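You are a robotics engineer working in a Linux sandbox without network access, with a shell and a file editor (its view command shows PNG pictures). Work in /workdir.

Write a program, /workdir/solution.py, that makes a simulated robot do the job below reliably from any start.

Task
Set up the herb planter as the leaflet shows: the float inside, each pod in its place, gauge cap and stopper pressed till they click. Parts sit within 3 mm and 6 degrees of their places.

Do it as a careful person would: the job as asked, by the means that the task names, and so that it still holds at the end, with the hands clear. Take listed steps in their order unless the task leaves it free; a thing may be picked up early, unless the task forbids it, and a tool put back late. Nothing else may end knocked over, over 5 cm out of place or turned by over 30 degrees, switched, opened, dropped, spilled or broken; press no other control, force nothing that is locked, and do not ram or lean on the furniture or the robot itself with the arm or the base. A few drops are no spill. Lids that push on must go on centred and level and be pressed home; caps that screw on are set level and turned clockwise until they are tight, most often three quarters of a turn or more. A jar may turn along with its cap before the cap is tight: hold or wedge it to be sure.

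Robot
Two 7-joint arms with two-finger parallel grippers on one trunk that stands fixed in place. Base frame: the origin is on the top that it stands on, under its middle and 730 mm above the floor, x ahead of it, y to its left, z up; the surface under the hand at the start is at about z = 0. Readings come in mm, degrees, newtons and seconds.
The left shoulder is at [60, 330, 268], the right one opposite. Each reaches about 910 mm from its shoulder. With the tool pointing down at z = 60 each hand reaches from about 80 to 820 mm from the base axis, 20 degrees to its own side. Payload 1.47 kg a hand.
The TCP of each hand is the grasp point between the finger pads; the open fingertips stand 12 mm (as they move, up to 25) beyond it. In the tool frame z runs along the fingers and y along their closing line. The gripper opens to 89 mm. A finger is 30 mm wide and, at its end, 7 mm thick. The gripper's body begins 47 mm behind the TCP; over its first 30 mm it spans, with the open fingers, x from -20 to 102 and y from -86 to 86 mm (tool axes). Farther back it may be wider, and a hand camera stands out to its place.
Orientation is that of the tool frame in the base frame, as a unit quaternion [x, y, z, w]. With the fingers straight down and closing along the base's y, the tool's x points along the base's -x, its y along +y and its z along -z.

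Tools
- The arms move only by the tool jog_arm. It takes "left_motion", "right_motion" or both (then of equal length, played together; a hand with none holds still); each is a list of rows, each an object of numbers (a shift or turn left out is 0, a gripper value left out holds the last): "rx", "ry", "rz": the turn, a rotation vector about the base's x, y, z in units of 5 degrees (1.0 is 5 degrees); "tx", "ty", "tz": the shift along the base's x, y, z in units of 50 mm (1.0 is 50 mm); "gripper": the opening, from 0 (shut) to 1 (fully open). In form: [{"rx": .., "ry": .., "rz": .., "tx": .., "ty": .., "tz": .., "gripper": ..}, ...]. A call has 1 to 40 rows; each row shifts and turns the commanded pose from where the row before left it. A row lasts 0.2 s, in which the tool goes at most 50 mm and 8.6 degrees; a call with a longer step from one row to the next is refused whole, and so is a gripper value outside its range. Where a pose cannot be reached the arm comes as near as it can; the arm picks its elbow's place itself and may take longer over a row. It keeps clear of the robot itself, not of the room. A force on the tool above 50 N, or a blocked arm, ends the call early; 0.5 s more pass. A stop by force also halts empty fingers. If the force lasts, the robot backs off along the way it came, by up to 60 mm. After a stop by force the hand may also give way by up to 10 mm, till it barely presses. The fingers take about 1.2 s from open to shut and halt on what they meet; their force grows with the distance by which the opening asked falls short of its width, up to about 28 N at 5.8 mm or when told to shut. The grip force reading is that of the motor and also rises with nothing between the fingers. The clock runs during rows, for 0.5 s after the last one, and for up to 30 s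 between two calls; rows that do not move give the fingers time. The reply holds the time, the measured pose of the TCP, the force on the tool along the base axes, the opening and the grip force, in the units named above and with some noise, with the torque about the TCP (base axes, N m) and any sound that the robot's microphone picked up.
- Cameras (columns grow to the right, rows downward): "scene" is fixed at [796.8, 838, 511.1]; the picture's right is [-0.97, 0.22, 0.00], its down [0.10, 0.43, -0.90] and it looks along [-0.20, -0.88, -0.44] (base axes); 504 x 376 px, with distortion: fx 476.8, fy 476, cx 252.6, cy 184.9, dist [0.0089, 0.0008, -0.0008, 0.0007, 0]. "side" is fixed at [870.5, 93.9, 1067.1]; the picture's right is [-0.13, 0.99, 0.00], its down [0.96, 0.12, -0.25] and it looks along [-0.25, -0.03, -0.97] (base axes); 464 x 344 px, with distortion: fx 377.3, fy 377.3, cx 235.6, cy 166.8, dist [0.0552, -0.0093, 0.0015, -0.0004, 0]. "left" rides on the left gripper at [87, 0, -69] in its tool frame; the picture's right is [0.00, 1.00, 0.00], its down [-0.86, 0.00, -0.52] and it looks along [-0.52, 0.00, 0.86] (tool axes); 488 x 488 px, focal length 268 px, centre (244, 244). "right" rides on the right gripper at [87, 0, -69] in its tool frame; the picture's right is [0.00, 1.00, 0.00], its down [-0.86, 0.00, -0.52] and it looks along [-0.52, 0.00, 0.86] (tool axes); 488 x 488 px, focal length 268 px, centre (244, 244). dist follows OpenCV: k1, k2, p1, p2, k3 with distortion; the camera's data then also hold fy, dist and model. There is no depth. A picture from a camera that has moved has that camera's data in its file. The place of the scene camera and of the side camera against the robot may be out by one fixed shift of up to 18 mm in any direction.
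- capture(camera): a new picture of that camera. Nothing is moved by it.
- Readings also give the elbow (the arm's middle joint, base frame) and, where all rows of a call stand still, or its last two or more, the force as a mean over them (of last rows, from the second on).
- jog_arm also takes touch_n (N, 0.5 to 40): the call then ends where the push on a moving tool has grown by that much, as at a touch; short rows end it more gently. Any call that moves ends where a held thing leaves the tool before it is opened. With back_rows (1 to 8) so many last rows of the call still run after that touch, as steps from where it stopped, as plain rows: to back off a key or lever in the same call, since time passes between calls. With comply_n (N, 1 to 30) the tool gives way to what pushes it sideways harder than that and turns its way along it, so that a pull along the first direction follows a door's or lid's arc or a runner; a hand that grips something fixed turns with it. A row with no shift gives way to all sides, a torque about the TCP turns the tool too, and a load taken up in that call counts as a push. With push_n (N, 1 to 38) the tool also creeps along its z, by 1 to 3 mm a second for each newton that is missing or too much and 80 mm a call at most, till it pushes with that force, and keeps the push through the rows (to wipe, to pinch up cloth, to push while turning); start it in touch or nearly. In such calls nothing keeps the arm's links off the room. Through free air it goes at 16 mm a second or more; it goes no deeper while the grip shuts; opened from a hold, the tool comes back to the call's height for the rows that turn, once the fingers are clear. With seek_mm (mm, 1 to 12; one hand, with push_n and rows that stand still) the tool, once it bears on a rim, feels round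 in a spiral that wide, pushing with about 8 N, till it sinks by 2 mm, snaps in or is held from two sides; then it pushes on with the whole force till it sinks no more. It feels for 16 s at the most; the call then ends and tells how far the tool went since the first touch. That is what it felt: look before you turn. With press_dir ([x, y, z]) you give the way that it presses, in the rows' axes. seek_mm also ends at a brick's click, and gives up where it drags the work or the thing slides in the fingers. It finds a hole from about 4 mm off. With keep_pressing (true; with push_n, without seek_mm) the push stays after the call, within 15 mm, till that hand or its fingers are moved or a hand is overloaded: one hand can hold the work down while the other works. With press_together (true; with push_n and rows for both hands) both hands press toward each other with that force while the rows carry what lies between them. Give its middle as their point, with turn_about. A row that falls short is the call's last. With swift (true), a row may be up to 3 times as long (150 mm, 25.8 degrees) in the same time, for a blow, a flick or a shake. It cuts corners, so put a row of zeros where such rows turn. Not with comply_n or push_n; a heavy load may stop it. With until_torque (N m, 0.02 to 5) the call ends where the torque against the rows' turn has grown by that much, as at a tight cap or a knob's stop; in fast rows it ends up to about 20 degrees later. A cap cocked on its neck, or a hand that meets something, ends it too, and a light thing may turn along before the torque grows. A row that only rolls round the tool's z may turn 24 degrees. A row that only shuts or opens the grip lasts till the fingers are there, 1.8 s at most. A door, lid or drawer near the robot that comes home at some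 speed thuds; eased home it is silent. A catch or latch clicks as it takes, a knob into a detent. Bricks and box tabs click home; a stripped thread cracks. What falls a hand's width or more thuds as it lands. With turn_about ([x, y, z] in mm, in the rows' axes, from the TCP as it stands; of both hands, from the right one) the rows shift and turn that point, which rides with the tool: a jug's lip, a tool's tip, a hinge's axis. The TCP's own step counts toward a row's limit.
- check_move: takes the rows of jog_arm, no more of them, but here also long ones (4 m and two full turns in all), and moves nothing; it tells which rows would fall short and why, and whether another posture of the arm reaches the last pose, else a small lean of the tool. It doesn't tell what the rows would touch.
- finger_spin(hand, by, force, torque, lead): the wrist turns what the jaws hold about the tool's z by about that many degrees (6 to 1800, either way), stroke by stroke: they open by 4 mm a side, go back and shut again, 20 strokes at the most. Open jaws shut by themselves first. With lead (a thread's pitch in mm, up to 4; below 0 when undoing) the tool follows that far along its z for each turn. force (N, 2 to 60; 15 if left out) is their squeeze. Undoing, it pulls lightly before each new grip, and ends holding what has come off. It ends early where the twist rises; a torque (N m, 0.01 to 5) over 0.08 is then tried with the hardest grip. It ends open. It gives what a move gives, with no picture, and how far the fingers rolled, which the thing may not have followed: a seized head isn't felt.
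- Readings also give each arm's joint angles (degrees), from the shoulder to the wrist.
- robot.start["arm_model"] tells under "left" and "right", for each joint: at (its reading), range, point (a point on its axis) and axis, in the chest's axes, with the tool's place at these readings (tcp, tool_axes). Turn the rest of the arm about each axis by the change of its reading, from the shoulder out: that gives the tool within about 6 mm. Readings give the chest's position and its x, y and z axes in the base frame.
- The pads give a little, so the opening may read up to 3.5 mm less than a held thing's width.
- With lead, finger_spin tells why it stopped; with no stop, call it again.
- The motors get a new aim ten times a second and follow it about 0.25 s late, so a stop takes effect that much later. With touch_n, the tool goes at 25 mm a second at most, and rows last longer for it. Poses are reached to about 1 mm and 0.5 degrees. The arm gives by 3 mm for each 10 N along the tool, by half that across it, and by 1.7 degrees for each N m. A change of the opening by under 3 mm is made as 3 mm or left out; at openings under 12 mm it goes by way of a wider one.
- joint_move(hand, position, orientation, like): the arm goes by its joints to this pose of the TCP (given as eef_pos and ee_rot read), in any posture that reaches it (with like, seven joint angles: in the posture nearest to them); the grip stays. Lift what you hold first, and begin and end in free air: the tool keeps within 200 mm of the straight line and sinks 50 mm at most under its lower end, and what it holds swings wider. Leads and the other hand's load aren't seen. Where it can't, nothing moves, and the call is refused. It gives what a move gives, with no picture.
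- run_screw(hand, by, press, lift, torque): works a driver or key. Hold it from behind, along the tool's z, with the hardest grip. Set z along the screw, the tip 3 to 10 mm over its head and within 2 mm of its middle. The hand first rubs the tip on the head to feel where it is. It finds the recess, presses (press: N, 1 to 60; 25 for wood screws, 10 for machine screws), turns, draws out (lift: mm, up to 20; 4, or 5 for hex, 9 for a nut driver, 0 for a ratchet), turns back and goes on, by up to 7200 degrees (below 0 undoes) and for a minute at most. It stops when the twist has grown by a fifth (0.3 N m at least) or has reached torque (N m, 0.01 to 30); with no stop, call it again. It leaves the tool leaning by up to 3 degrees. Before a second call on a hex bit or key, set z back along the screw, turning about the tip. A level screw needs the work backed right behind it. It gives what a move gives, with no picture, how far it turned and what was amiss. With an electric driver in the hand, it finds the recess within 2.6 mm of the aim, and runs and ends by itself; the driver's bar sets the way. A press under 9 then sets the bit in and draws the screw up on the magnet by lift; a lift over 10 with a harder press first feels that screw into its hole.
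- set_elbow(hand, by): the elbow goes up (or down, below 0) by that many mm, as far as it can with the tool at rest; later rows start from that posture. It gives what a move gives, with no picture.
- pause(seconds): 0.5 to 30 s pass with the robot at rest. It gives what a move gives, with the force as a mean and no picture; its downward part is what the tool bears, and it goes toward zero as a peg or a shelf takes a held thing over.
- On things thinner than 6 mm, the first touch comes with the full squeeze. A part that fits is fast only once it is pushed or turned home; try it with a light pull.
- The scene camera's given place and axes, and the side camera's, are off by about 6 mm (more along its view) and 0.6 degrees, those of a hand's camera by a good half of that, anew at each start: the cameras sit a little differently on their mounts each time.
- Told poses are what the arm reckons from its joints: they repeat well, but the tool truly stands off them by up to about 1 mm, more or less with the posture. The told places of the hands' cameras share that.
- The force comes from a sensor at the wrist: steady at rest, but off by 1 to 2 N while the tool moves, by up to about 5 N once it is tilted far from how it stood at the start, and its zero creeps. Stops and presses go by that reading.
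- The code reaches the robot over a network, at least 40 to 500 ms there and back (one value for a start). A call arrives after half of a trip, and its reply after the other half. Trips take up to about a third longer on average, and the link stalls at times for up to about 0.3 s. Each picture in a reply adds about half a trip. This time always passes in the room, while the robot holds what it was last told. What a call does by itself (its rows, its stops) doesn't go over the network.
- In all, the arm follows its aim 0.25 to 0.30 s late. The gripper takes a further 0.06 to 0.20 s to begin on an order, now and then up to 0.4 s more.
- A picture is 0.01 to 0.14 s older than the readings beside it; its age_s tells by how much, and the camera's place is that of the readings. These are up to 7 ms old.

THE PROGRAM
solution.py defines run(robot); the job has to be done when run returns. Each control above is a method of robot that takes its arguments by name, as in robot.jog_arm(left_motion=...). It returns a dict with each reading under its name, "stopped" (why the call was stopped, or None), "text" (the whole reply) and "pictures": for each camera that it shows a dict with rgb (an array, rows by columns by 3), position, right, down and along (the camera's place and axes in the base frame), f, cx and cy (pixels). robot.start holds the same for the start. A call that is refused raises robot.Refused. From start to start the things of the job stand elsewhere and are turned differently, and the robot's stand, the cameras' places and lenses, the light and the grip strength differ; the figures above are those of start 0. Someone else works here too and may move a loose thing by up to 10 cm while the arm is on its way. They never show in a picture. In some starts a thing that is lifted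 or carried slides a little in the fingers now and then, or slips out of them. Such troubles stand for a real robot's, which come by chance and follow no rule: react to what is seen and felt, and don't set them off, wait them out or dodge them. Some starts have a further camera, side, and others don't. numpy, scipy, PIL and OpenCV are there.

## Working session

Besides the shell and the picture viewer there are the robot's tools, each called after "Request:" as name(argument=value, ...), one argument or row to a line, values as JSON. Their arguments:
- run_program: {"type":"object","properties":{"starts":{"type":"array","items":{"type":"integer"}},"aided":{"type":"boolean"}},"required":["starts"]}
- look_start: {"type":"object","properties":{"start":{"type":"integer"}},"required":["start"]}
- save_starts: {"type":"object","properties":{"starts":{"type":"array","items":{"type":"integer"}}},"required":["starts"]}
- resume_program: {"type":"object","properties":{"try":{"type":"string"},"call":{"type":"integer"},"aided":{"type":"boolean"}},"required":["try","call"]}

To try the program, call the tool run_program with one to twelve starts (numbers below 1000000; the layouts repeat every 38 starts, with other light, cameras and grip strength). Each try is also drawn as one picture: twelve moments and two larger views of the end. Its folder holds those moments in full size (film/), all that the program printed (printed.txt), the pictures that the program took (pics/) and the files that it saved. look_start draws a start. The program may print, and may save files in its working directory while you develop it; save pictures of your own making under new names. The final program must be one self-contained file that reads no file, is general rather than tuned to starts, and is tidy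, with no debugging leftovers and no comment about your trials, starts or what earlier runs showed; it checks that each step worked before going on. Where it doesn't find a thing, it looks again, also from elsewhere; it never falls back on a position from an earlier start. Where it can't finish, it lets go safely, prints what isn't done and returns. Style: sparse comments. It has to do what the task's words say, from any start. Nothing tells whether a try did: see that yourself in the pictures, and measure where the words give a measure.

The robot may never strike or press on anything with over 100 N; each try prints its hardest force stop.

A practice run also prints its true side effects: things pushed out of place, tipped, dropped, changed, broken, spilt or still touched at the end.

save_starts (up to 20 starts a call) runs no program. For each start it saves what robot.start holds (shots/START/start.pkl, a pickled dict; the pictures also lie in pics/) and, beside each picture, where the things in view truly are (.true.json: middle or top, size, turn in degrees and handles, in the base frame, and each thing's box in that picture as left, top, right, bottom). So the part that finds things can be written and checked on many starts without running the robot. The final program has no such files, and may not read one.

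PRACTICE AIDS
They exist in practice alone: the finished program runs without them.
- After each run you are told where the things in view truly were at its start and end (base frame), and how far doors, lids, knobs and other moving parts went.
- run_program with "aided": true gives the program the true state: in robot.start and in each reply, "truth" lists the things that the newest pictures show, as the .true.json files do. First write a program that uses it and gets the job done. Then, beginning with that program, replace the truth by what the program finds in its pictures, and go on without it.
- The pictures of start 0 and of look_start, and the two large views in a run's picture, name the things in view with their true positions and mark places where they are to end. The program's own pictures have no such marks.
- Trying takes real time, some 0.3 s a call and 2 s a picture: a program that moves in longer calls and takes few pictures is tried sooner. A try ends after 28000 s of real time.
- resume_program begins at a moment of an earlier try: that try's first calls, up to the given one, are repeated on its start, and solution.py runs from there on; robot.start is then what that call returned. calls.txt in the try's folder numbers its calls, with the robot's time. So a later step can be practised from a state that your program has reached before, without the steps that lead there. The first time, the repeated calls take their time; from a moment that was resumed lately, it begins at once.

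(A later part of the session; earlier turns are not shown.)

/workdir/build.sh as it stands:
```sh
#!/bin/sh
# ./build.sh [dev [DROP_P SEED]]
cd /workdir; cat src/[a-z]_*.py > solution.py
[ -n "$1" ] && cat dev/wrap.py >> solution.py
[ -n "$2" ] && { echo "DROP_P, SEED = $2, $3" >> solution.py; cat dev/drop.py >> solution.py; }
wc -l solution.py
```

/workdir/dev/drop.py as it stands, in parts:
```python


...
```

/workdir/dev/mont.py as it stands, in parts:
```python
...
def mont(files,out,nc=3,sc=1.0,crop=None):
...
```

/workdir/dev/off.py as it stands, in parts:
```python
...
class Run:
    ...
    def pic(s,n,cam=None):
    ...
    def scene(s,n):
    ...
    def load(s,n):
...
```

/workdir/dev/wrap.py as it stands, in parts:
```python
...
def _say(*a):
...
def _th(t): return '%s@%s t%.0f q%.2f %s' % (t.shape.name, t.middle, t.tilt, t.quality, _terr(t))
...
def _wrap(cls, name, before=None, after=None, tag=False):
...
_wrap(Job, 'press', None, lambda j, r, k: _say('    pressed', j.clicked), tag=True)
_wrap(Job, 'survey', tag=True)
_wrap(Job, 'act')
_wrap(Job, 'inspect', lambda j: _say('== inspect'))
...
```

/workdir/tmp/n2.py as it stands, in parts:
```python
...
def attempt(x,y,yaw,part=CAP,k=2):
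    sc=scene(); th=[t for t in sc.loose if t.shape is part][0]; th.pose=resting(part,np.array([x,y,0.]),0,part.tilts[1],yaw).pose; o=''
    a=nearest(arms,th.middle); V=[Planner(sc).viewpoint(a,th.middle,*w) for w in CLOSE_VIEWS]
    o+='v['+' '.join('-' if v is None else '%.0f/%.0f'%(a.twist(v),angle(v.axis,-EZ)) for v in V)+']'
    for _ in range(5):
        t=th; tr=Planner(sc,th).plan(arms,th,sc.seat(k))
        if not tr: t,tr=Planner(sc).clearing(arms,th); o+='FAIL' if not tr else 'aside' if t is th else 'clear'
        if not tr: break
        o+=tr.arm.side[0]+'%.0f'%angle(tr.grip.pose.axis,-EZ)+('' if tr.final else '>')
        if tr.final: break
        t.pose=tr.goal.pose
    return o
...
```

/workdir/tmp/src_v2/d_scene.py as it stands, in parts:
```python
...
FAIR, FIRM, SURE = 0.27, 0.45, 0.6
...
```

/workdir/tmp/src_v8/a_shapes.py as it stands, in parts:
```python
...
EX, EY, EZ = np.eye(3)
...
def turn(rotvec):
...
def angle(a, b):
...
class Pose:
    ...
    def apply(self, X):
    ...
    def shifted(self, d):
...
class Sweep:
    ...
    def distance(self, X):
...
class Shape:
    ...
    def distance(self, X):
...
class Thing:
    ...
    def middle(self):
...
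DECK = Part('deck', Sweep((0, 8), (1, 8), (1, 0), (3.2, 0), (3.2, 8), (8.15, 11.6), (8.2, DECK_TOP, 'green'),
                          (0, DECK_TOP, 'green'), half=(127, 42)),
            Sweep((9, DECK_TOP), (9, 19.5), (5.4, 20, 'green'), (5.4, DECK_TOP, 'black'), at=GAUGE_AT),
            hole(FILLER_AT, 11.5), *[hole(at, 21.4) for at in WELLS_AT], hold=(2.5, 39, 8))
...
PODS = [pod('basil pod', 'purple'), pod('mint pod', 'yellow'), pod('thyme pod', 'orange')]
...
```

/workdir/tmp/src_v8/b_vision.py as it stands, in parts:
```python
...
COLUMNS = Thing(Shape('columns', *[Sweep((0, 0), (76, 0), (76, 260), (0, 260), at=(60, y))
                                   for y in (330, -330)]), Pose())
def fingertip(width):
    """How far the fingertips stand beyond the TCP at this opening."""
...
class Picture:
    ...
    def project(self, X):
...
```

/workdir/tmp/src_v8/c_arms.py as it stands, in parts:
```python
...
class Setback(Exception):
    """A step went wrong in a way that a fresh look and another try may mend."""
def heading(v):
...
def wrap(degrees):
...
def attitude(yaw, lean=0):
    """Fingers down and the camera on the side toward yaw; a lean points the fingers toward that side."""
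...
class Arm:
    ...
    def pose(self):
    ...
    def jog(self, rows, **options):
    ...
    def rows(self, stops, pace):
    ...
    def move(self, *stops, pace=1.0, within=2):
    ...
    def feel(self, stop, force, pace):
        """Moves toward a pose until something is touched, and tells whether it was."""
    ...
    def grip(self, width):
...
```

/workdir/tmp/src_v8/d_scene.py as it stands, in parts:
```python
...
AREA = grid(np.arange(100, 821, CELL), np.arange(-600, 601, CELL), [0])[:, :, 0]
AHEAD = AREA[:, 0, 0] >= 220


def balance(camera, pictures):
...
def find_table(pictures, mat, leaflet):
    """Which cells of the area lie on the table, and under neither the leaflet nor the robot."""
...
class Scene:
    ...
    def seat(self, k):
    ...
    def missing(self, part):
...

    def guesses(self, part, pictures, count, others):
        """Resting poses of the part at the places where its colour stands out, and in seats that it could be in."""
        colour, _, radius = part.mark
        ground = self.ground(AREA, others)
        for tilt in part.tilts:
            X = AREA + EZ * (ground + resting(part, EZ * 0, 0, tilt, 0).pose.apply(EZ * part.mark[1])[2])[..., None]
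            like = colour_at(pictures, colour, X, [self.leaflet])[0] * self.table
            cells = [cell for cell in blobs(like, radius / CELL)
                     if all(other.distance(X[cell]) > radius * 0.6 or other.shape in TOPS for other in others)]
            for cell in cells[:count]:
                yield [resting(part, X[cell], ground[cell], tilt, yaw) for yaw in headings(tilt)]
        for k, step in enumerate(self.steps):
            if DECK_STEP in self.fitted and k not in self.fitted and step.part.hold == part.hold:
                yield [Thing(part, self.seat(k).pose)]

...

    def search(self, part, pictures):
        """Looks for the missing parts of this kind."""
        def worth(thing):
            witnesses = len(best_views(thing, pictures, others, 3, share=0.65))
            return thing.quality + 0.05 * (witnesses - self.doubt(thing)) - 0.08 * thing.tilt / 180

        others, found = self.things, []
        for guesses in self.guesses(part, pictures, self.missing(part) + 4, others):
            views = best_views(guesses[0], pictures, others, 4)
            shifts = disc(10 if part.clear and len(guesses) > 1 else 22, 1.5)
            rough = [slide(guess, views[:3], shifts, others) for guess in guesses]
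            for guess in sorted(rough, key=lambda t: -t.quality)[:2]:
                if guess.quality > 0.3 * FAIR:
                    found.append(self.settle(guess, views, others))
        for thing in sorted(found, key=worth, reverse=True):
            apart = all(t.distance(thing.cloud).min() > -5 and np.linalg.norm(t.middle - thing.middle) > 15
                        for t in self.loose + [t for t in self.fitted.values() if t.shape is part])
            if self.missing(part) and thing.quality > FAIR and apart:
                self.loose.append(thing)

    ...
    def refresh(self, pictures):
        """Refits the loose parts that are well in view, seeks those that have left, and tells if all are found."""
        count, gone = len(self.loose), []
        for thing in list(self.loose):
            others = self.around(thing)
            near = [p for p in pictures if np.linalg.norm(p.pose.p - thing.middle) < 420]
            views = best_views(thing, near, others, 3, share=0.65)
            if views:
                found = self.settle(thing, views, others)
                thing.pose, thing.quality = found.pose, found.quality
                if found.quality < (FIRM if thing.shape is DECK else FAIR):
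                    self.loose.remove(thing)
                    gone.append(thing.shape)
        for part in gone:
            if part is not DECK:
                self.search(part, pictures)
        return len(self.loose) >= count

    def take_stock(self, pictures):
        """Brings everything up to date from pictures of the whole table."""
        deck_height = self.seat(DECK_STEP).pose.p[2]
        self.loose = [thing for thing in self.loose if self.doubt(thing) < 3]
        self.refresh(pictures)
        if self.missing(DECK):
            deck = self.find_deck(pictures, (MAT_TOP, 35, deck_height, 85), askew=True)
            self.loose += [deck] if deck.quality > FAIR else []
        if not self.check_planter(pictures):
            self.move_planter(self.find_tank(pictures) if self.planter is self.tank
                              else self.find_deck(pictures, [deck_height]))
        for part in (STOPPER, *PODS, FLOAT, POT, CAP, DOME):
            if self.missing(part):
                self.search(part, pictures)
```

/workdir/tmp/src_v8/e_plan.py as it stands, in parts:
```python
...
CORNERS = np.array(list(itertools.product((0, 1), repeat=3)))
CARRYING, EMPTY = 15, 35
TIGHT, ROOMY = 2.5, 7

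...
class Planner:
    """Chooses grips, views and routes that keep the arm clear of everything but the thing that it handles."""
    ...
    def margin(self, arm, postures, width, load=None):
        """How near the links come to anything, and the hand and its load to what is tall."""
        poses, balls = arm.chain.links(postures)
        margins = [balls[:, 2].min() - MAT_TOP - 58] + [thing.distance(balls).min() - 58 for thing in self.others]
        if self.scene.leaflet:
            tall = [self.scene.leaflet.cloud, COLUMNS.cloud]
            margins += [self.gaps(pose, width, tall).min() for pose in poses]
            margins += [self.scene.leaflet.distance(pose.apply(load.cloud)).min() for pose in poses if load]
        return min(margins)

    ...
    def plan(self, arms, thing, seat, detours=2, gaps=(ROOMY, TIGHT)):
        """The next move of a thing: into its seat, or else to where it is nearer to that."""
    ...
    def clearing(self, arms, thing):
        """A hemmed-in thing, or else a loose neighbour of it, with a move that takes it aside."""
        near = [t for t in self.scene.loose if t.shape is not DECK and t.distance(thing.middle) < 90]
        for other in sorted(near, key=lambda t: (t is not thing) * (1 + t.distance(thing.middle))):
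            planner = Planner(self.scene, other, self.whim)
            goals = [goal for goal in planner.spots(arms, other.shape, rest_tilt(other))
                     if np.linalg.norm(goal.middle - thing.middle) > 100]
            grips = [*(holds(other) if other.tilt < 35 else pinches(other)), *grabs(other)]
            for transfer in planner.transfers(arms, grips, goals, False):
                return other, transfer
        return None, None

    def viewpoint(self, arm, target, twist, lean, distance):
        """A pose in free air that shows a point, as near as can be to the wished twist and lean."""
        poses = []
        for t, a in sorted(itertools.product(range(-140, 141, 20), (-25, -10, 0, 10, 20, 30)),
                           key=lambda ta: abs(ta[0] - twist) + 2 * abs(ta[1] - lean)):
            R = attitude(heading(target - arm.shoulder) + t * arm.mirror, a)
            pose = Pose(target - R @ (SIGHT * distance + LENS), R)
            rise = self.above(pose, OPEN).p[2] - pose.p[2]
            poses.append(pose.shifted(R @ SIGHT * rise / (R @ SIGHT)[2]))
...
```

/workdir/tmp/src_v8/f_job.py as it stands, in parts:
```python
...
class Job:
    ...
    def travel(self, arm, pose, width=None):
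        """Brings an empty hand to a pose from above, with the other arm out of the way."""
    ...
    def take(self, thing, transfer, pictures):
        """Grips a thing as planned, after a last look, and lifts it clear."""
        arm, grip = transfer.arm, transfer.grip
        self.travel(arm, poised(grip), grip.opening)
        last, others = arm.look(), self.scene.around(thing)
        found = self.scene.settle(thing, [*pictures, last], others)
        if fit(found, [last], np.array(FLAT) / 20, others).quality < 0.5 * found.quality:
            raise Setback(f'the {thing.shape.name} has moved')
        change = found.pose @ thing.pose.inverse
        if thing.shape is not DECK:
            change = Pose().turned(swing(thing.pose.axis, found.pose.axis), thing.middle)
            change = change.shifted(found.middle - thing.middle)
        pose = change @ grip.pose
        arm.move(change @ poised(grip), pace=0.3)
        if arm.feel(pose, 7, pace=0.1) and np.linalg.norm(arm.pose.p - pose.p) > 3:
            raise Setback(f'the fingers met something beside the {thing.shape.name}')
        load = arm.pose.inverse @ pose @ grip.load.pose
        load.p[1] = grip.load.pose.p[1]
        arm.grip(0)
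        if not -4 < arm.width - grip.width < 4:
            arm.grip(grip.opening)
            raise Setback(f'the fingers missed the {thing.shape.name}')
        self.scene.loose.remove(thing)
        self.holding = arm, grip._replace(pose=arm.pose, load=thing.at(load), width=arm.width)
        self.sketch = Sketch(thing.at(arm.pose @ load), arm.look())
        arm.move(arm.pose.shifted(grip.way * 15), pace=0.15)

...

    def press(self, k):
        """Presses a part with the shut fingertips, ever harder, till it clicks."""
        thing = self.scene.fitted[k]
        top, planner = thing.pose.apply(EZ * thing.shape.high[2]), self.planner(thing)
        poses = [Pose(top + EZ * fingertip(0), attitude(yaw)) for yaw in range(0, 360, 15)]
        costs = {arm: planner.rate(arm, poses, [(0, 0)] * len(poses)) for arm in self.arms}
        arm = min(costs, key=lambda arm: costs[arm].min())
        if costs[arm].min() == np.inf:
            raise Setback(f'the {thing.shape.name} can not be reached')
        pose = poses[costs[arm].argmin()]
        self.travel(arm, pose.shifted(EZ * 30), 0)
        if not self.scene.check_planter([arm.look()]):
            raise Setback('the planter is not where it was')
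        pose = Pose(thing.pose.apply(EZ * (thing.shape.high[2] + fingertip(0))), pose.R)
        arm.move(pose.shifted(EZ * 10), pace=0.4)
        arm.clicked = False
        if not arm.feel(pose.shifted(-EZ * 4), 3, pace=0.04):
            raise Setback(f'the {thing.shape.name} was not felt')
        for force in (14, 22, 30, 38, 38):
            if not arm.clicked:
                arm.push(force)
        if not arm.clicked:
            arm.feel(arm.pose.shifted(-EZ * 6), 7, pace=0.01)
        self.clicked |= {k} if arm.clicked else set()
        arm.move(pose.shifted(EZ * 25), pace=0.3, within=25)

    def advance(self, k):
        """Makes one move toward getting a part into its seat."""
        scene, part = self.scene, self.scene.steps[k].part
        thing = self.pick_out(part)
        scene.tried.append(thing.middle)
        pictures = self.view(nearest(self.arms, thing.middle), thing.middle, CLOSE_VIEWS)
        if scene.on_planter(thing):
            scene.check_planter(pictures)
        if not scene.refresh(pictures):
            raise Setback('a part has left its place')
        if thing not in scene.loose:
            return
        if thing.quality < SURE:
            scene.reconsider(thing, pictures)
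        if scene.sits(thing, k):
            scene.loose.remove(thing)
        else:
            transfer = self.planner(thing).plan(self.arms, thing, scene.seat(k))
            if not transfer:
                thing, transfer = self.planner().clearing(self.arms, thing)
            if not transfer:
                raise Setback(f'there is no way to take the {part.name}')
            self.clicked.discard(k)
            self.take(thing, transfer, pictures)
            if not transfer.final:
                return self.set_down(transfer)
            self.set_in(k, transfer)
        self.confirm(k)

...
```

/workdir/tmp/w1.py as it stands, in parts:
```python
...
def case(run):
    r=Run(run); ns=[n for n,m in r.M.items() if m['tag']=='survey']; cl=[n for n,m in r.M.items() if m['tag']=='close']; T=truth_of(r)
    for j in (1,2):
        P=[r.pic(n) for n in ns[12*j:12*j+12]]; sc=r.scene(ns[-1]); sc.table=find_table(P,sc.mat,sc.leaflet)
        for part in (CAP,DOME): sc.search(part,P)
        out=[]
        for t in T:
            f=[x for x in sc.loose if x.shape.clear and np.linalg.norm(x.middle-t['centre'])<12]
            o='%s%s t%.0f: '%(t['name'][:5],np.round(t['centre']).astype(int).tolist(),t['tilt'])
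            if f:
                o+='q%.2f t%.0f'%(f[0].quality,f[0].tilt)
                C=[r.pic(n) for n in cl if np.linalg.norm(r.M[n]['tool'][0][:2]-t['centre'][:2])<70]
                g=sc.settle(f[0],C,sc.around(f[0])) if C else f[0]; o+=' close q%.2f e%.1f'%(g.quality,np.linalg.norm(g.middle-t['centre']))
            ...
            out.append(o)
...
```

```bash
cd /workdir && python - <<'E'
def sub(p,*pairs):
    s=open(p).read()
    for a,b in pairs:
        assert s.count(a)==1,(p,a,s.count(a)); s=s.replace(a,b)
    open(p,'w').write(s)
sub('src/f_job.py',
('''        if arm.feel(pose, 7, pace=0.1) and np.linalg.norm(arm.pose.p - pose.p) > 3:
            raise Setback(f'the fingers met something beside the {thing.shape.name}')
''','''        arm.feel(pose, 7, pace=0.1)
        if np.linalg.norm(arm.pose.p - pose.p) > 3:
            raise Setback(f'the fingers did not get down beside the {thing.shape.name}')
'''))
sub('src/e_plan.py',
('''        if self.scene.leaflet:
''','''        margins += [COLUMNS.distance(balls)[arm.mirror * balls[:, 1] > 0].min(initial=999) - 58]
        if self.scene.leaflet:
'''))
E
sed -n 128,143p src/e_plan.py
cat > tmp/n13.py <<'E'
exec(open('dev/off.py').read())
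r=Run('034_start616'); rd=pickle.load(open('shots/8/start.pkl','rb')); arms=[Arm(None,rd,h) for h in ('left','right')]
P=[r.pic(n) for n in list(r.M)[:12]]
for n in (394,440):
    sc=r.scene(n); sc.table=find_table(P,sc.mat,sc.leaflet); th=[t for t in sc.loose if t.shape is PODS[1]][0]; tr=Planner(sc,th).plan(arms,th,sc.seat(8))
    print(tr.arm.side,angle(tr.grip.pose.axis,-EZ),tr.goal.middle,tr.goal.tilt)
E
python tmp/n13.py; (python tmp/p1.py $(seq 0 18) > tmp/p1a.txt 2>&1 & python tmp/p1.py $(seq 19 37) > tmp/p1b.txt 2>&1; wait); cat tmp/p1a.txt tmp/p1b.txt | grep -c .; grep -h "FAIL\|Error" tmp/p1a.txt tmp/p1b.txt
```

```text
        if load:
            lowest = min(lowest, pose.apply(load.cloud)[:, 2].min() + EMPTY - CARRYING)
        return pose.shifted(EZ * max(0, self.top + EMPTY - lowest))

    def margin(self, arm, postures, width, load=None):
        """How near the links come to anything, and the hand and its load to what is tall."""
        poses, balls = arm.chain.links(postures)
        margins = [balls[:, 2].min() - MAT_TOP - 58] + [thing.distance(balls).min() - 58 for thing in self.others]
        margins += [COLUMNS.distance(balls)[arm.mirror * balls[:, 1] > 0].min(initial=999) - 58]
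        if self.scene.leaflet:
            tall = [self.scene.leaflet.cloud, COLUMNS.cloud]
            margins += [self.gaps(pose, width, tall).min() for pose in poses]
            margins += [self.scene.leaflet.distance(pose.apply(load.cloud)).min() for pose in poses if load]
        return min(margins)

    def roomiest(self, routes):
right 37.99999999999999 [ 505.   -270.     46.99] 0.0
right 38.00000000000001 [ 505.   -270.     46.99] 0.0
38
```

```bash
cd /workdir && rm -rf tmp/src_v8; cp -r src tmp/src_v8; ./build.sh dev 0.3 77
```

```text
1874 solution.py
```

Request:
run_program(
  starts=[103,105,109,112,117,122],
  aided=true,
)

```text
start 103: the program ran to its end; ended at 1582 s after 988 calls; force stops 0; side effects: none; picture: runs/035_start103/film.png
truly, at the start (base frame, mm): level float middle [729.0, -57.0, 48.0], turned -140.0 degrees; green planter deck middle [645.0, -190.0, 18.0], turned 90.0 degrees; black net pot middle [501.0, -327.0, 36.0], turned -120.0 degrees; purple basil pod middle [692.0, 354.0, 47.0], turned 171.0 degrees; clear dome middle [631.0, 183.0, 34.0], turned -100.0 degrees; black net pot middle [468.0, -210.0, 36.0], turned -27.0 degrees; yellow mint pod middle [348.0, 338.0, 39.0], turned -175.0 degrees; clear dome middle [617.0, 353.0, 34.0], turned -77.0 degrees; black net pot middle [464.0, -132.0, 36.0], turned 3.0 degrees; orange thyme pod middle [476.0, 263.0, 47.0], turned -44.0 degrees; clear dome middle [657.0, 444.0, 34.0], turned 101.0 degrees; gauge cap middle [738.0, -126.0, 21.0], turned -86.0 degrees; blue filler stopper middle [681.0, 297.0, 19.0], turned -109.0 degrees; white planter tank middle [495.0, 75.0, 38.0], turned 90.0 degrees; brown potting mat middle [585.0, 75.0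, 12.0], turned 90.0 degrees; herb planter leaflet middle [241.0, -2.0, 133.0], turned 78.0 degrees
truly, at the end (base frame, mm): level float middle [473.0, -32.0, 53.0], turned 162.0 degrees; green planter deck middle [495.0, 75.0, 70.0], turned 90.0 degrees; black net pot middle [496.0, 24.0, 58.0], turned -70.0 degrees; purple basil pod middle [496.0, 23.0, 73.0], turned -136.0 degrees; clear dome middle [631.0, 183.0, 34.0], turned -100.0 degrees; black net pot middle [495.0, 164.0, 58.0], turned -38.0 degrees; yellow mint pod middle [387.0, 141.0, 16.0], turned -15.0 degrees; clear dome middle [617.0, 353.0, 34.0], turned -77.0 degrees; black net pot middle [495.0, 94.0, 58.0], turned 14.0 degrees; orange thyme pod middle [476.0, 263.0, 47.0], turned -44.0 degrees; clear dome middle [657.0, 444.0, 34.0], turned 101.0 degrees; gauge cap middle [473.0, -33.0, 89.0], turned 92.0 degrees; blue filler stopper middle [515.0, -33.0, 77.0], turned -180.0 degrees
Trying again: test drop
Trying again: test drop
Trying again: test drop
Trying again: test drop
Trying again: test drop
Trying again: test drop
Trying again: there is no way to take the mint pod
Trying again: there is no way to take the mint pod
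Trying again: there is no way to take the mint pod
Trying again: there is no way to take the mint pod
Trying again: there is no way to take the mint pod
Trying again: there is no way to take the mint pod
Trying again: there is no way to take the mint pod
Trying again: there is no way to take the mint pod
Trying again: there is no way to take the mint pod
Not done: mint pod not in place, thyme pod not in place, dome not in place, dome not in place, dome not in place

start 105: the program ran to its end; ended at 1926 s after 1064 calls; force stops 0; side effects: none; picture: runs/035_start105/film.png
truly, at the start (base frame, mm): level float middle [664.0, -81.0, 48.0], turned -41.0 degrees; green planter deck middle [645.0, -290.0, 18.0], turned 90.0 degrees; black net pot middle [528.0, -411.0, 36.0], turned -113.0 degrees; purple basil pod middle [541.0, 297.0, 47.0], turned -98.0 degrees; clear dome middle [625.0, 180.0, 34.0], turned 90.0 degrees; black net pot middle [495.0, -317.0, 36.0], turned 90.0 degrees; yellow mint pod middle [384.0, 156.0, 39.0], turned 30.0 degrees; clear dome middle [546.0, 211.0, 34.0], turned 158.0 degrees; black net pot middle [599.0, -83.0, 36.0], turned 163.0 degrees; orange thyme pod middle [480.0, 210.0, 47.0], turned 90.0 degrees; clear dome middle [614.0, 380.0, 34.0], turned 175.0 degrees; gauge cap middle [718.0, 31.0, 21.0], turned -18.0 degrees; blue filler stopper middle [665.0, 49.0, 19.0], turned -49.0 degrees; white planter tank middle [495.0, -25.0, 38.0], turned 90.0 degrees; herb planter leaflet middle [234.0, -102.0, 133.0], turned 89.0 degrees; brown potting mat middle [585.0, -25.0, 12.0], turned 90.0 degrees
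truly, at the end (base frame, mm): level float middle [473.0, -133.0, 53.0], turned -70.0 degrees; green planter deck middle [495.0, -25.0, 70.0], turned 90.0 degrees; black net pot middle [495.0, 62.0, 58.0], turned -104.0 degrees; purple basil pod middle [496.0, -78.0, 73.0], turned -55.0 degrees; clear dome middle [495.0, -78.0, 101.0], turned 81.0 degrees; black net pot middle [496.0, -7.0, 58.0], turned 158.0 degrees; yellow mint pod middle [497.0, -7.0, 73.0], turned 40.0 degrees; clear dome middle [496.0, -7.0, 101.0], turned 24.0 degrees; black net pot middle [496.0, -78.0, 58.0], turned -146.0 degrees; orange thyme pod middle [495.0, 63.0, 73.0], turned 126.0 degrees; clear dome middle [495.0, 62.0, 101.0], turned 166.0 degrees; gauge cap middle [473.0, -133.0, 89.0], turned 17.0 degrees; blue filler stopper middle [515.0, -133.0, 77.0], turned -62.0 degrees; pizza roll middle [436.0, -387.0, -117.0], turned -90.0 degrees; pizza roll middle [344.0, -387.0, -117.0], turned 50.0 degrees; platter middle [390.0, -345.0, -127.0], turned 90.0 degrees
Trying again: test drop
Trying again: test drop
Trying again: the stopper has moved
Trying again: test drop
Trying again: test drop
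Trying again: test drop
Trying again: the left arm stopped: stopped in row 8 (left hand): the held thing left the tool; the commanded pose is now the measured one
Trying again: test drop
The planter is set up.

start 109: the program ran to its end; ended at 2148 s after 1261 calls; force stops 0; side effects: none; picture: runs/035_start109/film.png
truly, at the start (base frame, mm): level float middle [686.0, -19.0, 48.0], turned 163.0 degrees; green planter deck middle [645.0, -290.0, 18.0], turned 90.0 degrees; black net pot middle [489.0, -415.0, 36.0], turned -8.0 degrees; purple basil pod middle [635.0, 269.0, 47.0], turned -22.0 degrees; clear dome middle [625.0, 180.0, 34.0], turned 90.0 degrees; black net pot middle [466.0, -288.0, 36.0], turned -44.0 degrees; yellow mint pod middle [394.0, 92.0, 39.0], turned -85.0 degrees; clear dome middle [549.0, 245.0, 34.0], turned 123.0 degrees; black net pot middle [609.0, 78.0, 36.0], turned -1.0 degrees; orange thyme pod middle [529.0, 152.0, 47.0], turned 69.0 degrees; clear dome middle [744.0, 260.0, 34.0], turned 9.0 degrees; gauge cap middle [727.0, 191.0, 21.0], turned 153.0 degrees; blue filler stopper middle [684.0, 137.0, 19.0], turned -139.0 degrees; herb planter leaflet middle [254.0, -92.0, 133.0], turned 93.0 degrees; white planter tank middle [495.0, -25.0, 38.0], turned 90.0 degrees; brown potting mat middle [585.0, -25.0, 12.0], turned 90.0 degrees
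truly, at the end (base frame, mm): level float middle [472.0, -136.0, 53.0], turned -179.0 degrees; green planter deck middle [496.0, -29.0, 70.0], turned 89.0 degrees; black net pot middle [496.0, -11.0, 58.0], turned 42.0 degrees; purple basil pod middle [495.0, -83.0, 73.0], turned -27.0 degrees; clear dome middle [495.0, -82.0, 101.0], turned 19.0 degrees; black net pot middle [495.0, -82.0, 58.0], turned 27.0 degrees; yellow mint pod middle [496.0, -10.0, 73.0], turned -69.0 degrees; clear dome middle [496.0, -11.0, 101.0], turned 72.0 degrees; black net pot middle [497.0, 59.0, 58.0], turned -3.0 degrees; orange thyme pod middle [498.0, 59.0, 73.0], turned 77.0 degrees; clear dome middle [497.0, 58.0, 101.0], turned -4.0 degrees; gauge cap middle [472.0, -137.0, 89.0], turned 114.0 degrees; blue filler stopper middle [514.0, -137.0, 77.0], turned -151.0 degrees; herb planter leaflet middle [254.0, -92.0, 133.0], turned 93.0 degrees
Trying again: test drop
Trying again: test drop
Trying again: test drop
Trying again: test drop
Trying again: the right arm stopped: stopped in row 7 (right hand): the held thing left the tool; the commanded pose is now the measured one
Trying again: test drop
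Trying again: test drop
Trying again: the left arm stopped: stopped in row 4 (left hand): the held thing left the tool; the commanded pose is now the measured one
Trying again: test drop
Trying again: test drop
The planter is set up.

start 112: the program ran to its end; ended at 1522 s after 896 calls; force stops 0; side effects: none; picture: runs/035_start112/film.png
truly, at the start (base frame, mm): level float middle [691.0, -197.0, 48.0], turned -53.0 degrees; green planter deck middle [610.0, -329.0, 18.0], turned -91.0 degrees; black net pot middle [499.0, -390.0, 36.0], turned 77.0 degrees; purple basil pod middle [687.0, 207.0, 47.0], turned -33.0 degrees; clear dome middle [637.0, -80.0, 34.0], turned -82.0 degrees; black net pot middle [480.0, -298.0, 36.0], turned -3.0 degrees; yellow mint pod middle [274.0, 271.0, 39.0], turned -125.0 degrees; clear dome middle [606.0, 233.0, 34.0], turned 64.0 degrees; black net pot middle [495.0, -229.0, 36.0], turned 90.0 degrees; orange thyme pod middle [480.0, 210.0, 47.0], turned 90.0 degrees; clear dome middle [695.0, 353.0, 34.0], turned -105.0 degrees; gauge cap middle [711.0, 123.0, 21.0], turned 23.0 degrees; blue filler stopper middle [659.0, 39.0, 19.0], turned 121.0 degrees; herb planter leaflet middle [277.0, -108.0, 133.0], turned 83.0 degrees; white planter tank middle [495.0, -25.0, 38.0], turned 90.0 degrees; brown potting mat middle [585.0, -25.0, 12.0], turned 90.0 degrees
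truly, at the end (base frame, mm): level float middle [473.0, -133.0, 53.0], turned -84.0 degrees; green planter deck middle [495.0, -25.0, 70.0], turned 90.0 degrees; black net pot middle [496.0, 63.0, 58.0], turned -9.0 degrees; purple basil pod middle [495.0, -77.0, 73.0], turned -43.0 degrees; clear dome middle [496.0, -76.0, 101.0], turned -67.0 degrees; black net pot middle [496.0, -76.0, 58.0], turned 0.0 degrees; yellow mint pod middle [495.0, -7.0, 73.0], turned -160.0 degrees; clear dome middle [497.0, 63.0, 101.0], turned 53.0 degrees; black net pot middle [496.0, -7.0, 58.0], turned 100.0 degrees; orange thyme pod middle [497.0, 63.0, 73.0], turned 82.0 degrees; clear dome middle [495.0, -7.0, 101.0], turned -115.0 degrees; gauge cap middle [473.0, -133.0, 89.0], turned -97.0 degrees; blue filler stopper middle [515.0, -133.0, 77.0], turned 141.0 degrees; herb planter leaflet middle [277.0, -108.0, 133.0], turned 83.0 degrees
Trying again: test drop
Trying again: test drop
Trying again: test drop
Trying again: test drop
Trying again: test drop
The planter is set up.

start 117: the program ran to its end; ended at 1780 s after 1045 calls; force stops 0; side effects: none; picture: runs/035_start117/film.png
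truly, at the start (base frame, mm): level float middle [621.0, 126.0, 48.0], turned 23.0 degrees; green planter deck middle [595.0, -240.0, 18.0], turned 90.0 degrees; black net pot middle [481.0, -385.0, 36.0], turned -7.0 degrees; purple basil pod middle [654.0, 328.0, 47.0], turned -161.0 degrees; clear dome middle [565.0, -33.0, 34.0], turned 17.0 degrees; black net pot middle [445.0, -267.0, 36.0], turned 90.0 degrees; yellow mint pod middle [379.0, 286.0, 47.0], turned -87.0 degrees; clear dome middle [505.0, 288.0, 34.0], turned 166.0 degrees; black net pot middle [424.0, -153.0, 36.0], turned -92.0 degrees; orange thyme pod middle [503.0, 212.0, 47.0], turned 34.0 degrees; clear dome middle [510.0, 421.0, 34.0], turned -64.0 degrees; gauge cap middle [686.0, 194.0, 21.0], turned 99.0 degrees; blue filler stopper middle [689.0, -125.0, 19.0], turned 90.0 degrees; herb planter leaflet middle [226.0, -17.0, 133.0], turned 95.0 degrees; white planter tank middle [445.0, 25.0, 38.0], turned 90.0 degrees; brown potting mat middle [535.0, 25.0, 12.0], turned 90.0 degrees
truly, at the end (base frame, mm): level float middle [423.0, -84.0, 53.0], turned -73.0 degrees; green planter deck middle [445.0, 25.0, 70.0], turned 90.0 degrees; black net pot middle [445.0, -27.0, 58.0], turned 24.0 degrees; purple basil pod middle [445.0, -28.0, 73.0], turned 149.0 degrees; clear dome middle [565.0, -33.0, 34.0], turned 17.0 degrees; black net pot middle [446.0, 114.0, 58.0], turned 151.0 degrees; yellow mint pod middle [445.0, 43.0, 73.0], turned -96.0 degrees; clear dome middle [505.0, 288.0, 34.0], turned 166.0 degrees; black net pot middle [445.0, 43.0, 58.0], turned -101.0 degrees; orange thyme pod middle [499.0, 186.0, 46.0], turned 32.0 degrees; clear dome middle [510.0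, 421.0, 34.0], turned -64.0 degrees; gauge cap middle [423.0, -83.0, 89.0], turned 56.0 degrees; blue filler stopper middle [465.0, -83.0, 77.0], turned 83.0 degrees; pizza roll middle [386.0, -337.0, -117.0], turned -90.0 degrees; pizza roll middle [294.0, -337.0, -117.0], turned 50.0 degrees
Trying again: test drop
Trying again: the deck has moved
Trying again: test drop
Trying again: test drop
Trying again: the left arm stopped: stopped in row 4 (left hand): the held thing left the tool; the commanded pose is now the measured one
Trying again: test drop
Trying again: a part has left its place
Trying again: a part has left its place
Trying again: the thyme pod is not to be seen
Trying again: the thyme pod is not to be seen
Trying again: the thyme pod is not to be seen
Trying again: the thyme pod is not to be seen
Trying again: a part has left its place
Trying again: the thyme pod is not to be seen
Trying again: the thyme pod is not to be seen
Not done: thyme pod not in place, dome not in place, dome not in place, dome not in place

start 122: the program ran to its end; ended at 2294 s after 1176 calls; force stops 0; side effects: dome on the floor; picture: runs/035_start122/film.png
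truly, at the start (base frame, mm): level float middle [703.0, -90.0, 48.0], turned -95.0 degrees; green planter deck middle [645.0, -290.0, 18.0], turned 90.0 degrees; black net pot middle [491.0, -424.0, 36.0], turned -42.0 degrees; purple basil pod middle [711.0, 102.0, 47.0], turned 75.0 degrees; clear dome middle [582.0, 154.0, 34.0], turned -175.0 degrees; black net pot middle [495.0, -317.0, 36.0], turned 90.0 degrees; yellow mint pod middle [369.0, 372.0, 16.0], turned -94.0 degrees; clear dome middle [605.0, 238.0, 34.0], turned 143.0 degrees; black net pot middle [464.0, -221.0, 36.0], turned 142.0 degrees; orange thyme pod middle [496.0, 154.0, 47.0], turned -45.0 degrees; clear dome middle [686.0, 407.0, 31.0], turned 14.0 degrees; gauge cap middle [740.0, -28.0, 21.0], turned 118.0 degrees; blue filler stopper middle [667.0, 163.0, 19.0], turned 127.0 degrees; herb planter leaflet middle [255.0, -90.0, 133.0], turned 81.0 degrees; white planter tank middle [495.0, -25.0, 38.0], turned 90.0 degrees; brown potting mat middle [585.0, -25.0, 12.0], turned 90.0 degrees
truly, at the end (base frame, mm): level float middle [473.0, -133.0, 53.0], turned -86.0 degrees; green planter deck middle [495.0, -25.0, 70.0], turned 90.0 degrees; black net pot middle [495.0, -77.0, 58.0], turned 28.0 degrees; purple basil pod middle [494.0, -77.0, 73.0], turned 25.0 degrees; clear dome middle [495.0, -77.0, 101.0], turned 175.0 degrees; black net pot middle [496.0, 63.0, 58.0], turned 148.0 degrees; yellow mint pod middle [495.0, -6.0, 73.0], turned -132.0 degrees; clear dome middle [496.0, -6.0, 101.0], turned 134.0 degrees; black net pot middle [496.0, -7.0, 58.0], turned 152.0 degrees; orange thyme pod middle [495.0, 63.0, 73.0], turned -34.0 degrees; clear dome middle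 [1443.0, 1096.0, -704.0], turned -174.0 degrees; gauge cap middle [473.0, -133.0, 89.0], turned -35.0 degrees; blue filler stopper middle [515.0, -133.0, 77.0], turned -16.0 degrees; herb planter leaflet middle [255.0, -90.0, 133.0], turned 82.0 degrees
Trying again: test drop
Trying again: the right arm stopped: stopped in row 6 (right hand): the held thing left the tool; the commanded pose is now the measured one
Trying again: test drop
Trying again: test drop
Trying again: the left arm stopped: stopped in row 4 (left hand): the held thing left the tool; the commanded pose is now the measured one
Trying again: test drop
Trying again: a part has left its place
Trying again: a part has left its place
Trying again: a part has left its place
Trying again: there is no way to take the dome
Trying again: there is no way to take the dome
Trying again: there is no way to take the dome
Trying again: a part has left its place
Trying again: there is no way to take the dome
Not done: dome not in place
```

```bash
cd /workdir; cat > tmp/n14.py <<'E'
exec(open('dev/off.py').read())
I=[]
for run,key,part in (('035_start103','mint',PODS[1]),('035_start117','thyme',PODS[2])):
    r=Run(run); ns=list(r.M); T=[t for n in ns[-14:] for t in r.M[n]['truth'] if key in t['name']][-1]; c=np.array(T['centre']); print(run,T)
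    near=[n for n in ns[-110:] if r.M[n]['tag']=='advance' and np.linalg.norm(r.M[n]['tool'][0][:2]-c[:2])<90][-3:]
    for n in near:
        p=r.pic(n); uv=p.project(c); M=np.array([[1.6,0,190-1.6*uv[0]],[0,1.6,190-1.6*uv[1]]]); I.append(cv2.warpAffine(p.rgb[...,::-1],M,(380,380),flags=cv2.INTER_CUBIC))
    print(near)
mont(I,'tmp/n14.png',3)
E
python tmp/n14.py; grep "thyme\|TESTDROP" runs/035_start117/trace.txt | tail -14 | cut -c1-130;  grep "mint\|TESTDROP" runs/035_start103/trace.txt | tail -24 | head -6| cut -c1-150
```

```text
035_start103 {'name': 'yellow mint pod', 'centre': [387.0, 141.0, 16.0], 'size': [33.0, 33.0, 78.0], 'yaw': -15.0, 'tilt': 83, 'foot_top_z': [-11.0, 43.0]}
[931, 959, 961]
035_start117 {'name': 'orange thyme pod', 'centre': [499.0, 186.0, 46.0], 'size': [33.0, 33.0, 78.0], 'yaw': 32.0, 'tilt': 33, 'foot_top_z': [1.0, 92.0]}
[]
 857 SETBACK the thyme pod is not to be seen
 883 == step 9 thyme pod t=1523 real 1835 cpu 254
 883 SETBACK the thyme pod is not to be seen
 909 == step 9 thyme pod t=1561 real 1876 cpu 263
 909 SETBACK the thyme pod is not to be seen
 935 == step 9 thyme pod t=1600 real 1918 cpu 272
 935 SETBACK the thyme pod is not to be seen
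       thyme pod@[191.4 193.1  16.1] t90 q0.28 err[-307.6    7.1  -29.9]
 961 == step 9 thyme pod t=1640 real 1963 cpu 281
 966     GONE thyme pod@[189.6 191.5  15.9] t84 q0.07 err[-309.4    5.5  -30.1]
 991 == step 9 thyme pod t=1690 real 2018 cpu 293
 991 SETBACK the thyme pod is not to be seen
1017 == step 9 thyme pod t=1730 real 2059 cpu 302
1017 SETBACK the thyme pod is not to be seen
 746 == step 8 mint pod t=1192 real 1512 cpu 213
 751 SETBACK there is no way to take the mint pod
       mint pod@[385.3 141.   15.9] t84 q0.64 err[-1.7  0.  -0.1]
 776 == step 8 mint pod t=1233 real 1562 cpu 222
 781 SETBACK there is no way to take the mint pod
       mint pod@[385.6 141.   15.9] t84 q0.55 err[-1.4  0.  -0.1]
```

View /workdir/tmp/n14.png

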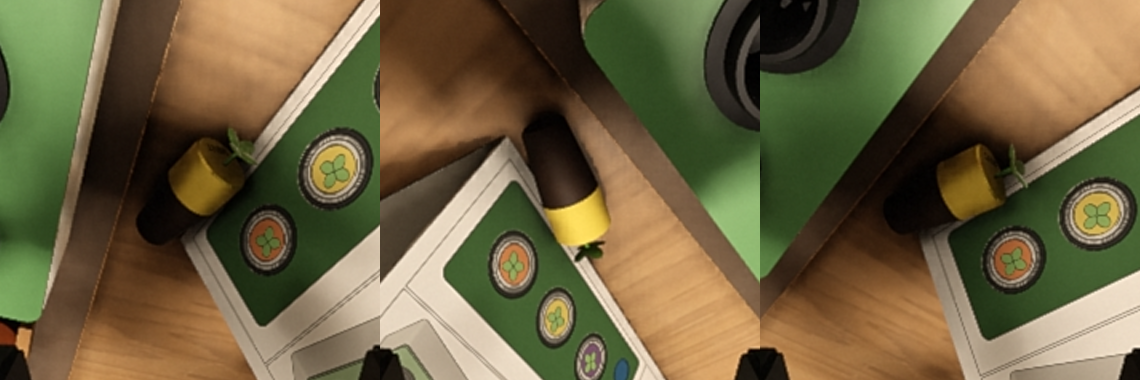

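```bash
cd /workdir && python - <<'E'
def sub(p,*pairs):
    s=open(p).read()
    for a,b in pairs:
        assert s.count(a)==1,(p,a,s.count(a)); s=s.replace(a,b)
    open(p,'w').write(s)
sub('src/d_scene.py',
("AHEAD = AREA[:, 0, 0] >= 220\n","AHEAD = AREA[:, 0, 0] >= 220\nPROPPED = (30, 55, 125, 150)\n"),
("    def guesses(self, part, pictures, count, others):","    def guesses(self, part, tilts, pictures, count, others):"),
("        for tilt in part.tilts:\n            X = AREA","        for tilt in tilts:\n            X = AREA"),
('''    def search(self, part, pictures):
        """Looks for the missing parts of this kind."""''','''    def search(self, part, tilts, pictures, least=FAIR):
        """Looks for the missing parts of this kind."""'''),
("self.guesses(part, pictures, self.missing(part) + 4, others)","self.guesses(part, tilts, pictures, self.missing(part) + 4, others)"),
("if self.missing(part) and thing.quality > FAIR and apart:","if self.missing(part) and thing.quality > least and apart:"),
('''            if part is not DECK:
                self.search(part, pictures)''','''            if part is not DECK:
                self.search(part, part.tilts, pictures)'''),
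('''            if self.missing(part):
                self.search(part, pictures)''','''            for tilts, least in ((part.tilts, FAIR), (PROPPED, 1.3 * FAIR)):
                if self.missing(part):
                    self.search(part, tilts, pictures, least)'''))
sub('src/e_plan.py',
('''                return other, transfer
        return None, None
''','''                return other, transfer
        return None

    def way_out(self, thing):
        """The direction in which a lying part would roll or slide into more room."""
        def room(way):
            return (min(other.distance(thing.cloud + way * ROLL).min() for other in (*self.others, COLUMNS))
                    + 5 * self.whim * np.random.random())

        return max((turn(EZ * (heading(thing.pose.axis) + yaw)) @ EX for yaw in range(0, 360, 45)), key=room)
'''),
("CARRYING, EMPTY = 15, 35\n","CARRYING, EMPTY, ROLL = 15, 35, 13\n"))
sub('src/f_job.py',
('''    def press(self, k):
        """Presses a part with the shut fingertips, ever harder, till it clicks."""
        thing = self.scene.fitted[k]
        top, planner = thing.pose.apply(EZ * thing.shape.high[2]), self.planner(thing)
        poses = [Pose(top + EZ * fingertip(0), attitude(yaw)) for yaw in range(0, 360, 15)]
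''','''    def point_at(self, thing, spot, attitudes):
        """Brings shut fingertips to over a spot on a thing; returns the arm and the pose in which they would touch."""
        poses, planner = [Pose(spot - R[:, 2] * fingertip(0), R) for R in attitudes], self.planner(thing)
'''),
('''        self.travel(arm, pose.shifted(EZ * 30), 0)
        if not self''','''        self.travel(arm, pose.shifted(EZ * 30), 0)
        return arm, pose

    def roll_out(self, thing):
        """Rolls a lying part from beside a wall, under the fingertips; they go twice as far as it does."""
        if not 35 < thing.tilt < 150:
            raise Setback(f'there is no way to take the {thing.shape.name}')
        (height, width), way = thing.shape.pinch, self.planner(thing).way_out(thing)
        arm, pose = self.point_at(thing, thing.pose.apply(EZ * height) + EZ * width / 2,
                                  [turn(np.cross(EZ, way) * lean) @ attitude(heading(way) + side)
                                   for side in (0, 180) for lean in (0, 10, 20)])
        if not arm.feel(pose.shifted(-EZ * 5), 3, pace=0.04):
            raise Setback(f'the {thing.shape.name} was not felt')
        arm.jog(arm.rows([arm.pose.shifted(way * 2 * ROLL)], 0.03), push_n=4, press_dir=[0, 0, -1])
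        arm.move(arm.pose.shifted(EZ * 25), pace=0.1, within=25)
        thing.pose = thing.pose.shifted(way * ROLL)

    def press(self, k):
        """Presses a part with the shut fingertips, ever harder, till it clicks."""
        thing = self.scene.fitted[k]
        arm, pose = self.point_at(thing, thing.pose.apply(EZ * thing.shape.high[2]), map(attitude, range(0, 360, 15)))
        if not self'''),
('''            if not transfer:
                thing, transfer = self.planner().clearing(self.arms, thing)
            if not transfer:
                raise Setback(f'there is no way to take the {part.name}')
''','''            if not transfer:
                thing, transfer = self.planner().clearing(self.arms, thing) or (thing, None)
            if not transfer:
                return self.roll_out(thing)
'''))
s=open('dev/wrap.py').read()
s=s.replace("_wrap(Job, 'survey', tag=True)","_wrap(Job, 'survey', tag=True)\n_wrap(Job, 'roll_out', lambda j, t: _say('ROLL', _th(t)), lambda j, r, t: _say('    rolled to', t.middle), tag=True)")
open('dev/wrap.py','w').write(s)
E
sed -i 's/sc.search(part,P)/sc.search(part,part.tilts,P)/' tmp/w1.py; sed -i 's/Planner(sc).clearing(arms,th)/Planner(sc).clearing(arms,th) or (th,None)/' tmp/n2.py tmp/p2.py
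cat > tmp/n15.py <<'E'
exec(open('dev/off.py').read())
r=Run('035_start117'); ns=[n for n,m in r.M.items() if m['tag']=='survey']
for j in range(1,9):
    N=ns[len(ns)-12*j:len(ns)-12*j+12]; P=[r.pic(n) for n in N]; sc=r.scene(N[-1]); sc.table=find_table(P,sc.mat,sc.leaflet); sc.loose=[t for t in sc.loose if t.shape is not PODS[2]]
    t0=time.time(); sc.search(PODS[2],PROPPED,P,0.1); print(N[0],[(t.middle.round().tolist(),round(t.tilt),round(float(t.quality),2)) for t in sc.loose if t.shape is PODS[2]],'%.0fs'%(time.time()-t0),flush=True)
E
python tmp/n15.py
cat > tmp/n16.py <<'E'
exec(open('dev/off.py').read())
run=sys.argv[1]; r=Run(run); ns=list(r.M); P=[r.pic(n) for n in ns[:22]]; sc=r.scene(ns[30]); table=find_table(P,sc.mat,sc.leaflet); sc=r.scene(ns[-1])
pickle.dump(dict(cams={h:(k.mount.p,k.mount.R,k.cast) for h,k in r.cams.items()},things={n:(getattr(sc,n).pose.p,getattr(sc,n).pose.R) for n in ('mat','leaflet','tank')},table=table,pods=[0,1,2]),open(f'/workdir/tmp/bear_{run}.pkl','wb'))
E
python tmp/n16.py 035_start103; python tmp/n16.py 035_start117; tail -1 runs/035_start103/calls.txt runs/035_start117/calls.txt 2>/dev/null || (tail -n1 runs/035_start103/calls.txt; tail -n1 runs/035_start117/calls.txt)
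```

```text
1020 [([499.0, 186.0, 46.0], 33, 0.67)] 13s
994 [([499.0, 186.0, 46.0], 33, 0.62)] 15s
968 [([499.0, 186.0, 46.0], 33, 0.65)] 15s
938 [([499.0, 186.0, 46.0], 33, 0.6)] 15s
912 [([499.0, 186.0, 46.0], 33, 0.69)] 13s
886 [([499.0, 186.0, 46.0], 33, 0.65)] 15s
860 [([499.0, 186.0, 46.0], 33, 0.62)] 15s
834 [([499.0, 187.0, 46.0], 33, 0.61)] 15s
988 1581.5 s joint_move
1045 1779.9 s joint_move
```

```bash
cd /workdir && sed -i 's/(PROPPED, 1.3 \* FAIR)/(PROPPED, FIRM)/' src/d_scene.py && ./build.sh dev; echo "BEAR, DONE = '/workdir/tmp/bear_035_start103.pkl', 8" >> solution.py; cat dev/res.py >> solution.py
```

```text
1884 solution.py
```

Request:
resume_program(
  try="035_start103",
  call=988,
  aided=true,
)

```text
start 103: the program ran to its end; ended at 2381 s after 421 calls; force stops 0; side effects: none; picture: runs/036_start103/film.png
truly, at the start (base frame, mm): level float middle [729.0, -57.0, 48.0], turned -140.0 degrees; green planter deck middle [645.0, -190.0, 18.0], turned 90.0 degrees; black net pot middle [501.0, -327.0, 36.0], turned -120.0 degrees; purple basil pod middle [692.0, 354.0, 47.0], turned 171.0 degrees; clear dome middle [631.0, 183.0, 34.0], turned -100.0 degrees; black net pot middle [468.0, -210.0, 36.0], turned -27.0 degrees; yellow mint pod middle [348.0, 338.0, 39.0], turned -175.0 degrees; clear dome middle [617.0, 353.0, 34.0], turned -77.0 degrees; black net pot middle [464.0, -132.0, 36.0], turned 3.0 degrees; orange thyme pod middle [476.0, 263.0, 47.0], turned -44.0 degrees; clear dome middle [657.0, 444.0, 34.0], turned 101.0 degrees; gauge cap middle [738.0, -126.0, 21.0], turned -86.0 degrees; blue filler stopper middle [681.0, 297.0, 19.0], turned -109.0 degrees; white planter tank middle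 [495.0, 75.0, 38.0], turned 90.0 degrees; brown potting mat middle [585.0, 75.0, 12.0], turned 90.0 degrees; herb planter leaflet middle [241.0, -2.0, 133.0], turned 78.0 degrees
truly, at the end (base frame, mm): level float middle [473.0, -32.0, 53.0], turned 162.0 degrees; green planter deck middle [495.0, 75.0, 70.0], turned 90.0 degrees; black net pot middle [495.0, 23.0, 58.0], turned -70.0 degrees; purple basil pod middle [495.0, 22.0, 73.0], turned -136.0 degrees; clear dome middle [495.0, 164.0, 101.0], turned -127.0 degrees; black net pot middle [495.0, 164.0, 58.0], turned -37.0 degrees; yellow mint pod middle [494.0, 94.0, 73.0], turned -74.0 degrees; clear dome middle [495.0, 22.0, 101.0], turned -146.0 degrees; black net pot middle [495.0, 93.0, 58.0], turned 14.0 degrees; orange thyme pod middle [495.0, 164.0, 73.0], turned -33.0 degrees; clear dome middle [495.0, 93.0, 101.0], turned 90.0 degrees; gauge cap middle [473.0, -33.0, 89.0], turned 92.0 degrees; blue filler stopper middle [515.0, -33.0, 77.0], turned -180.0 degrees
Trying again: the dome has moved
The planter is set up.
```

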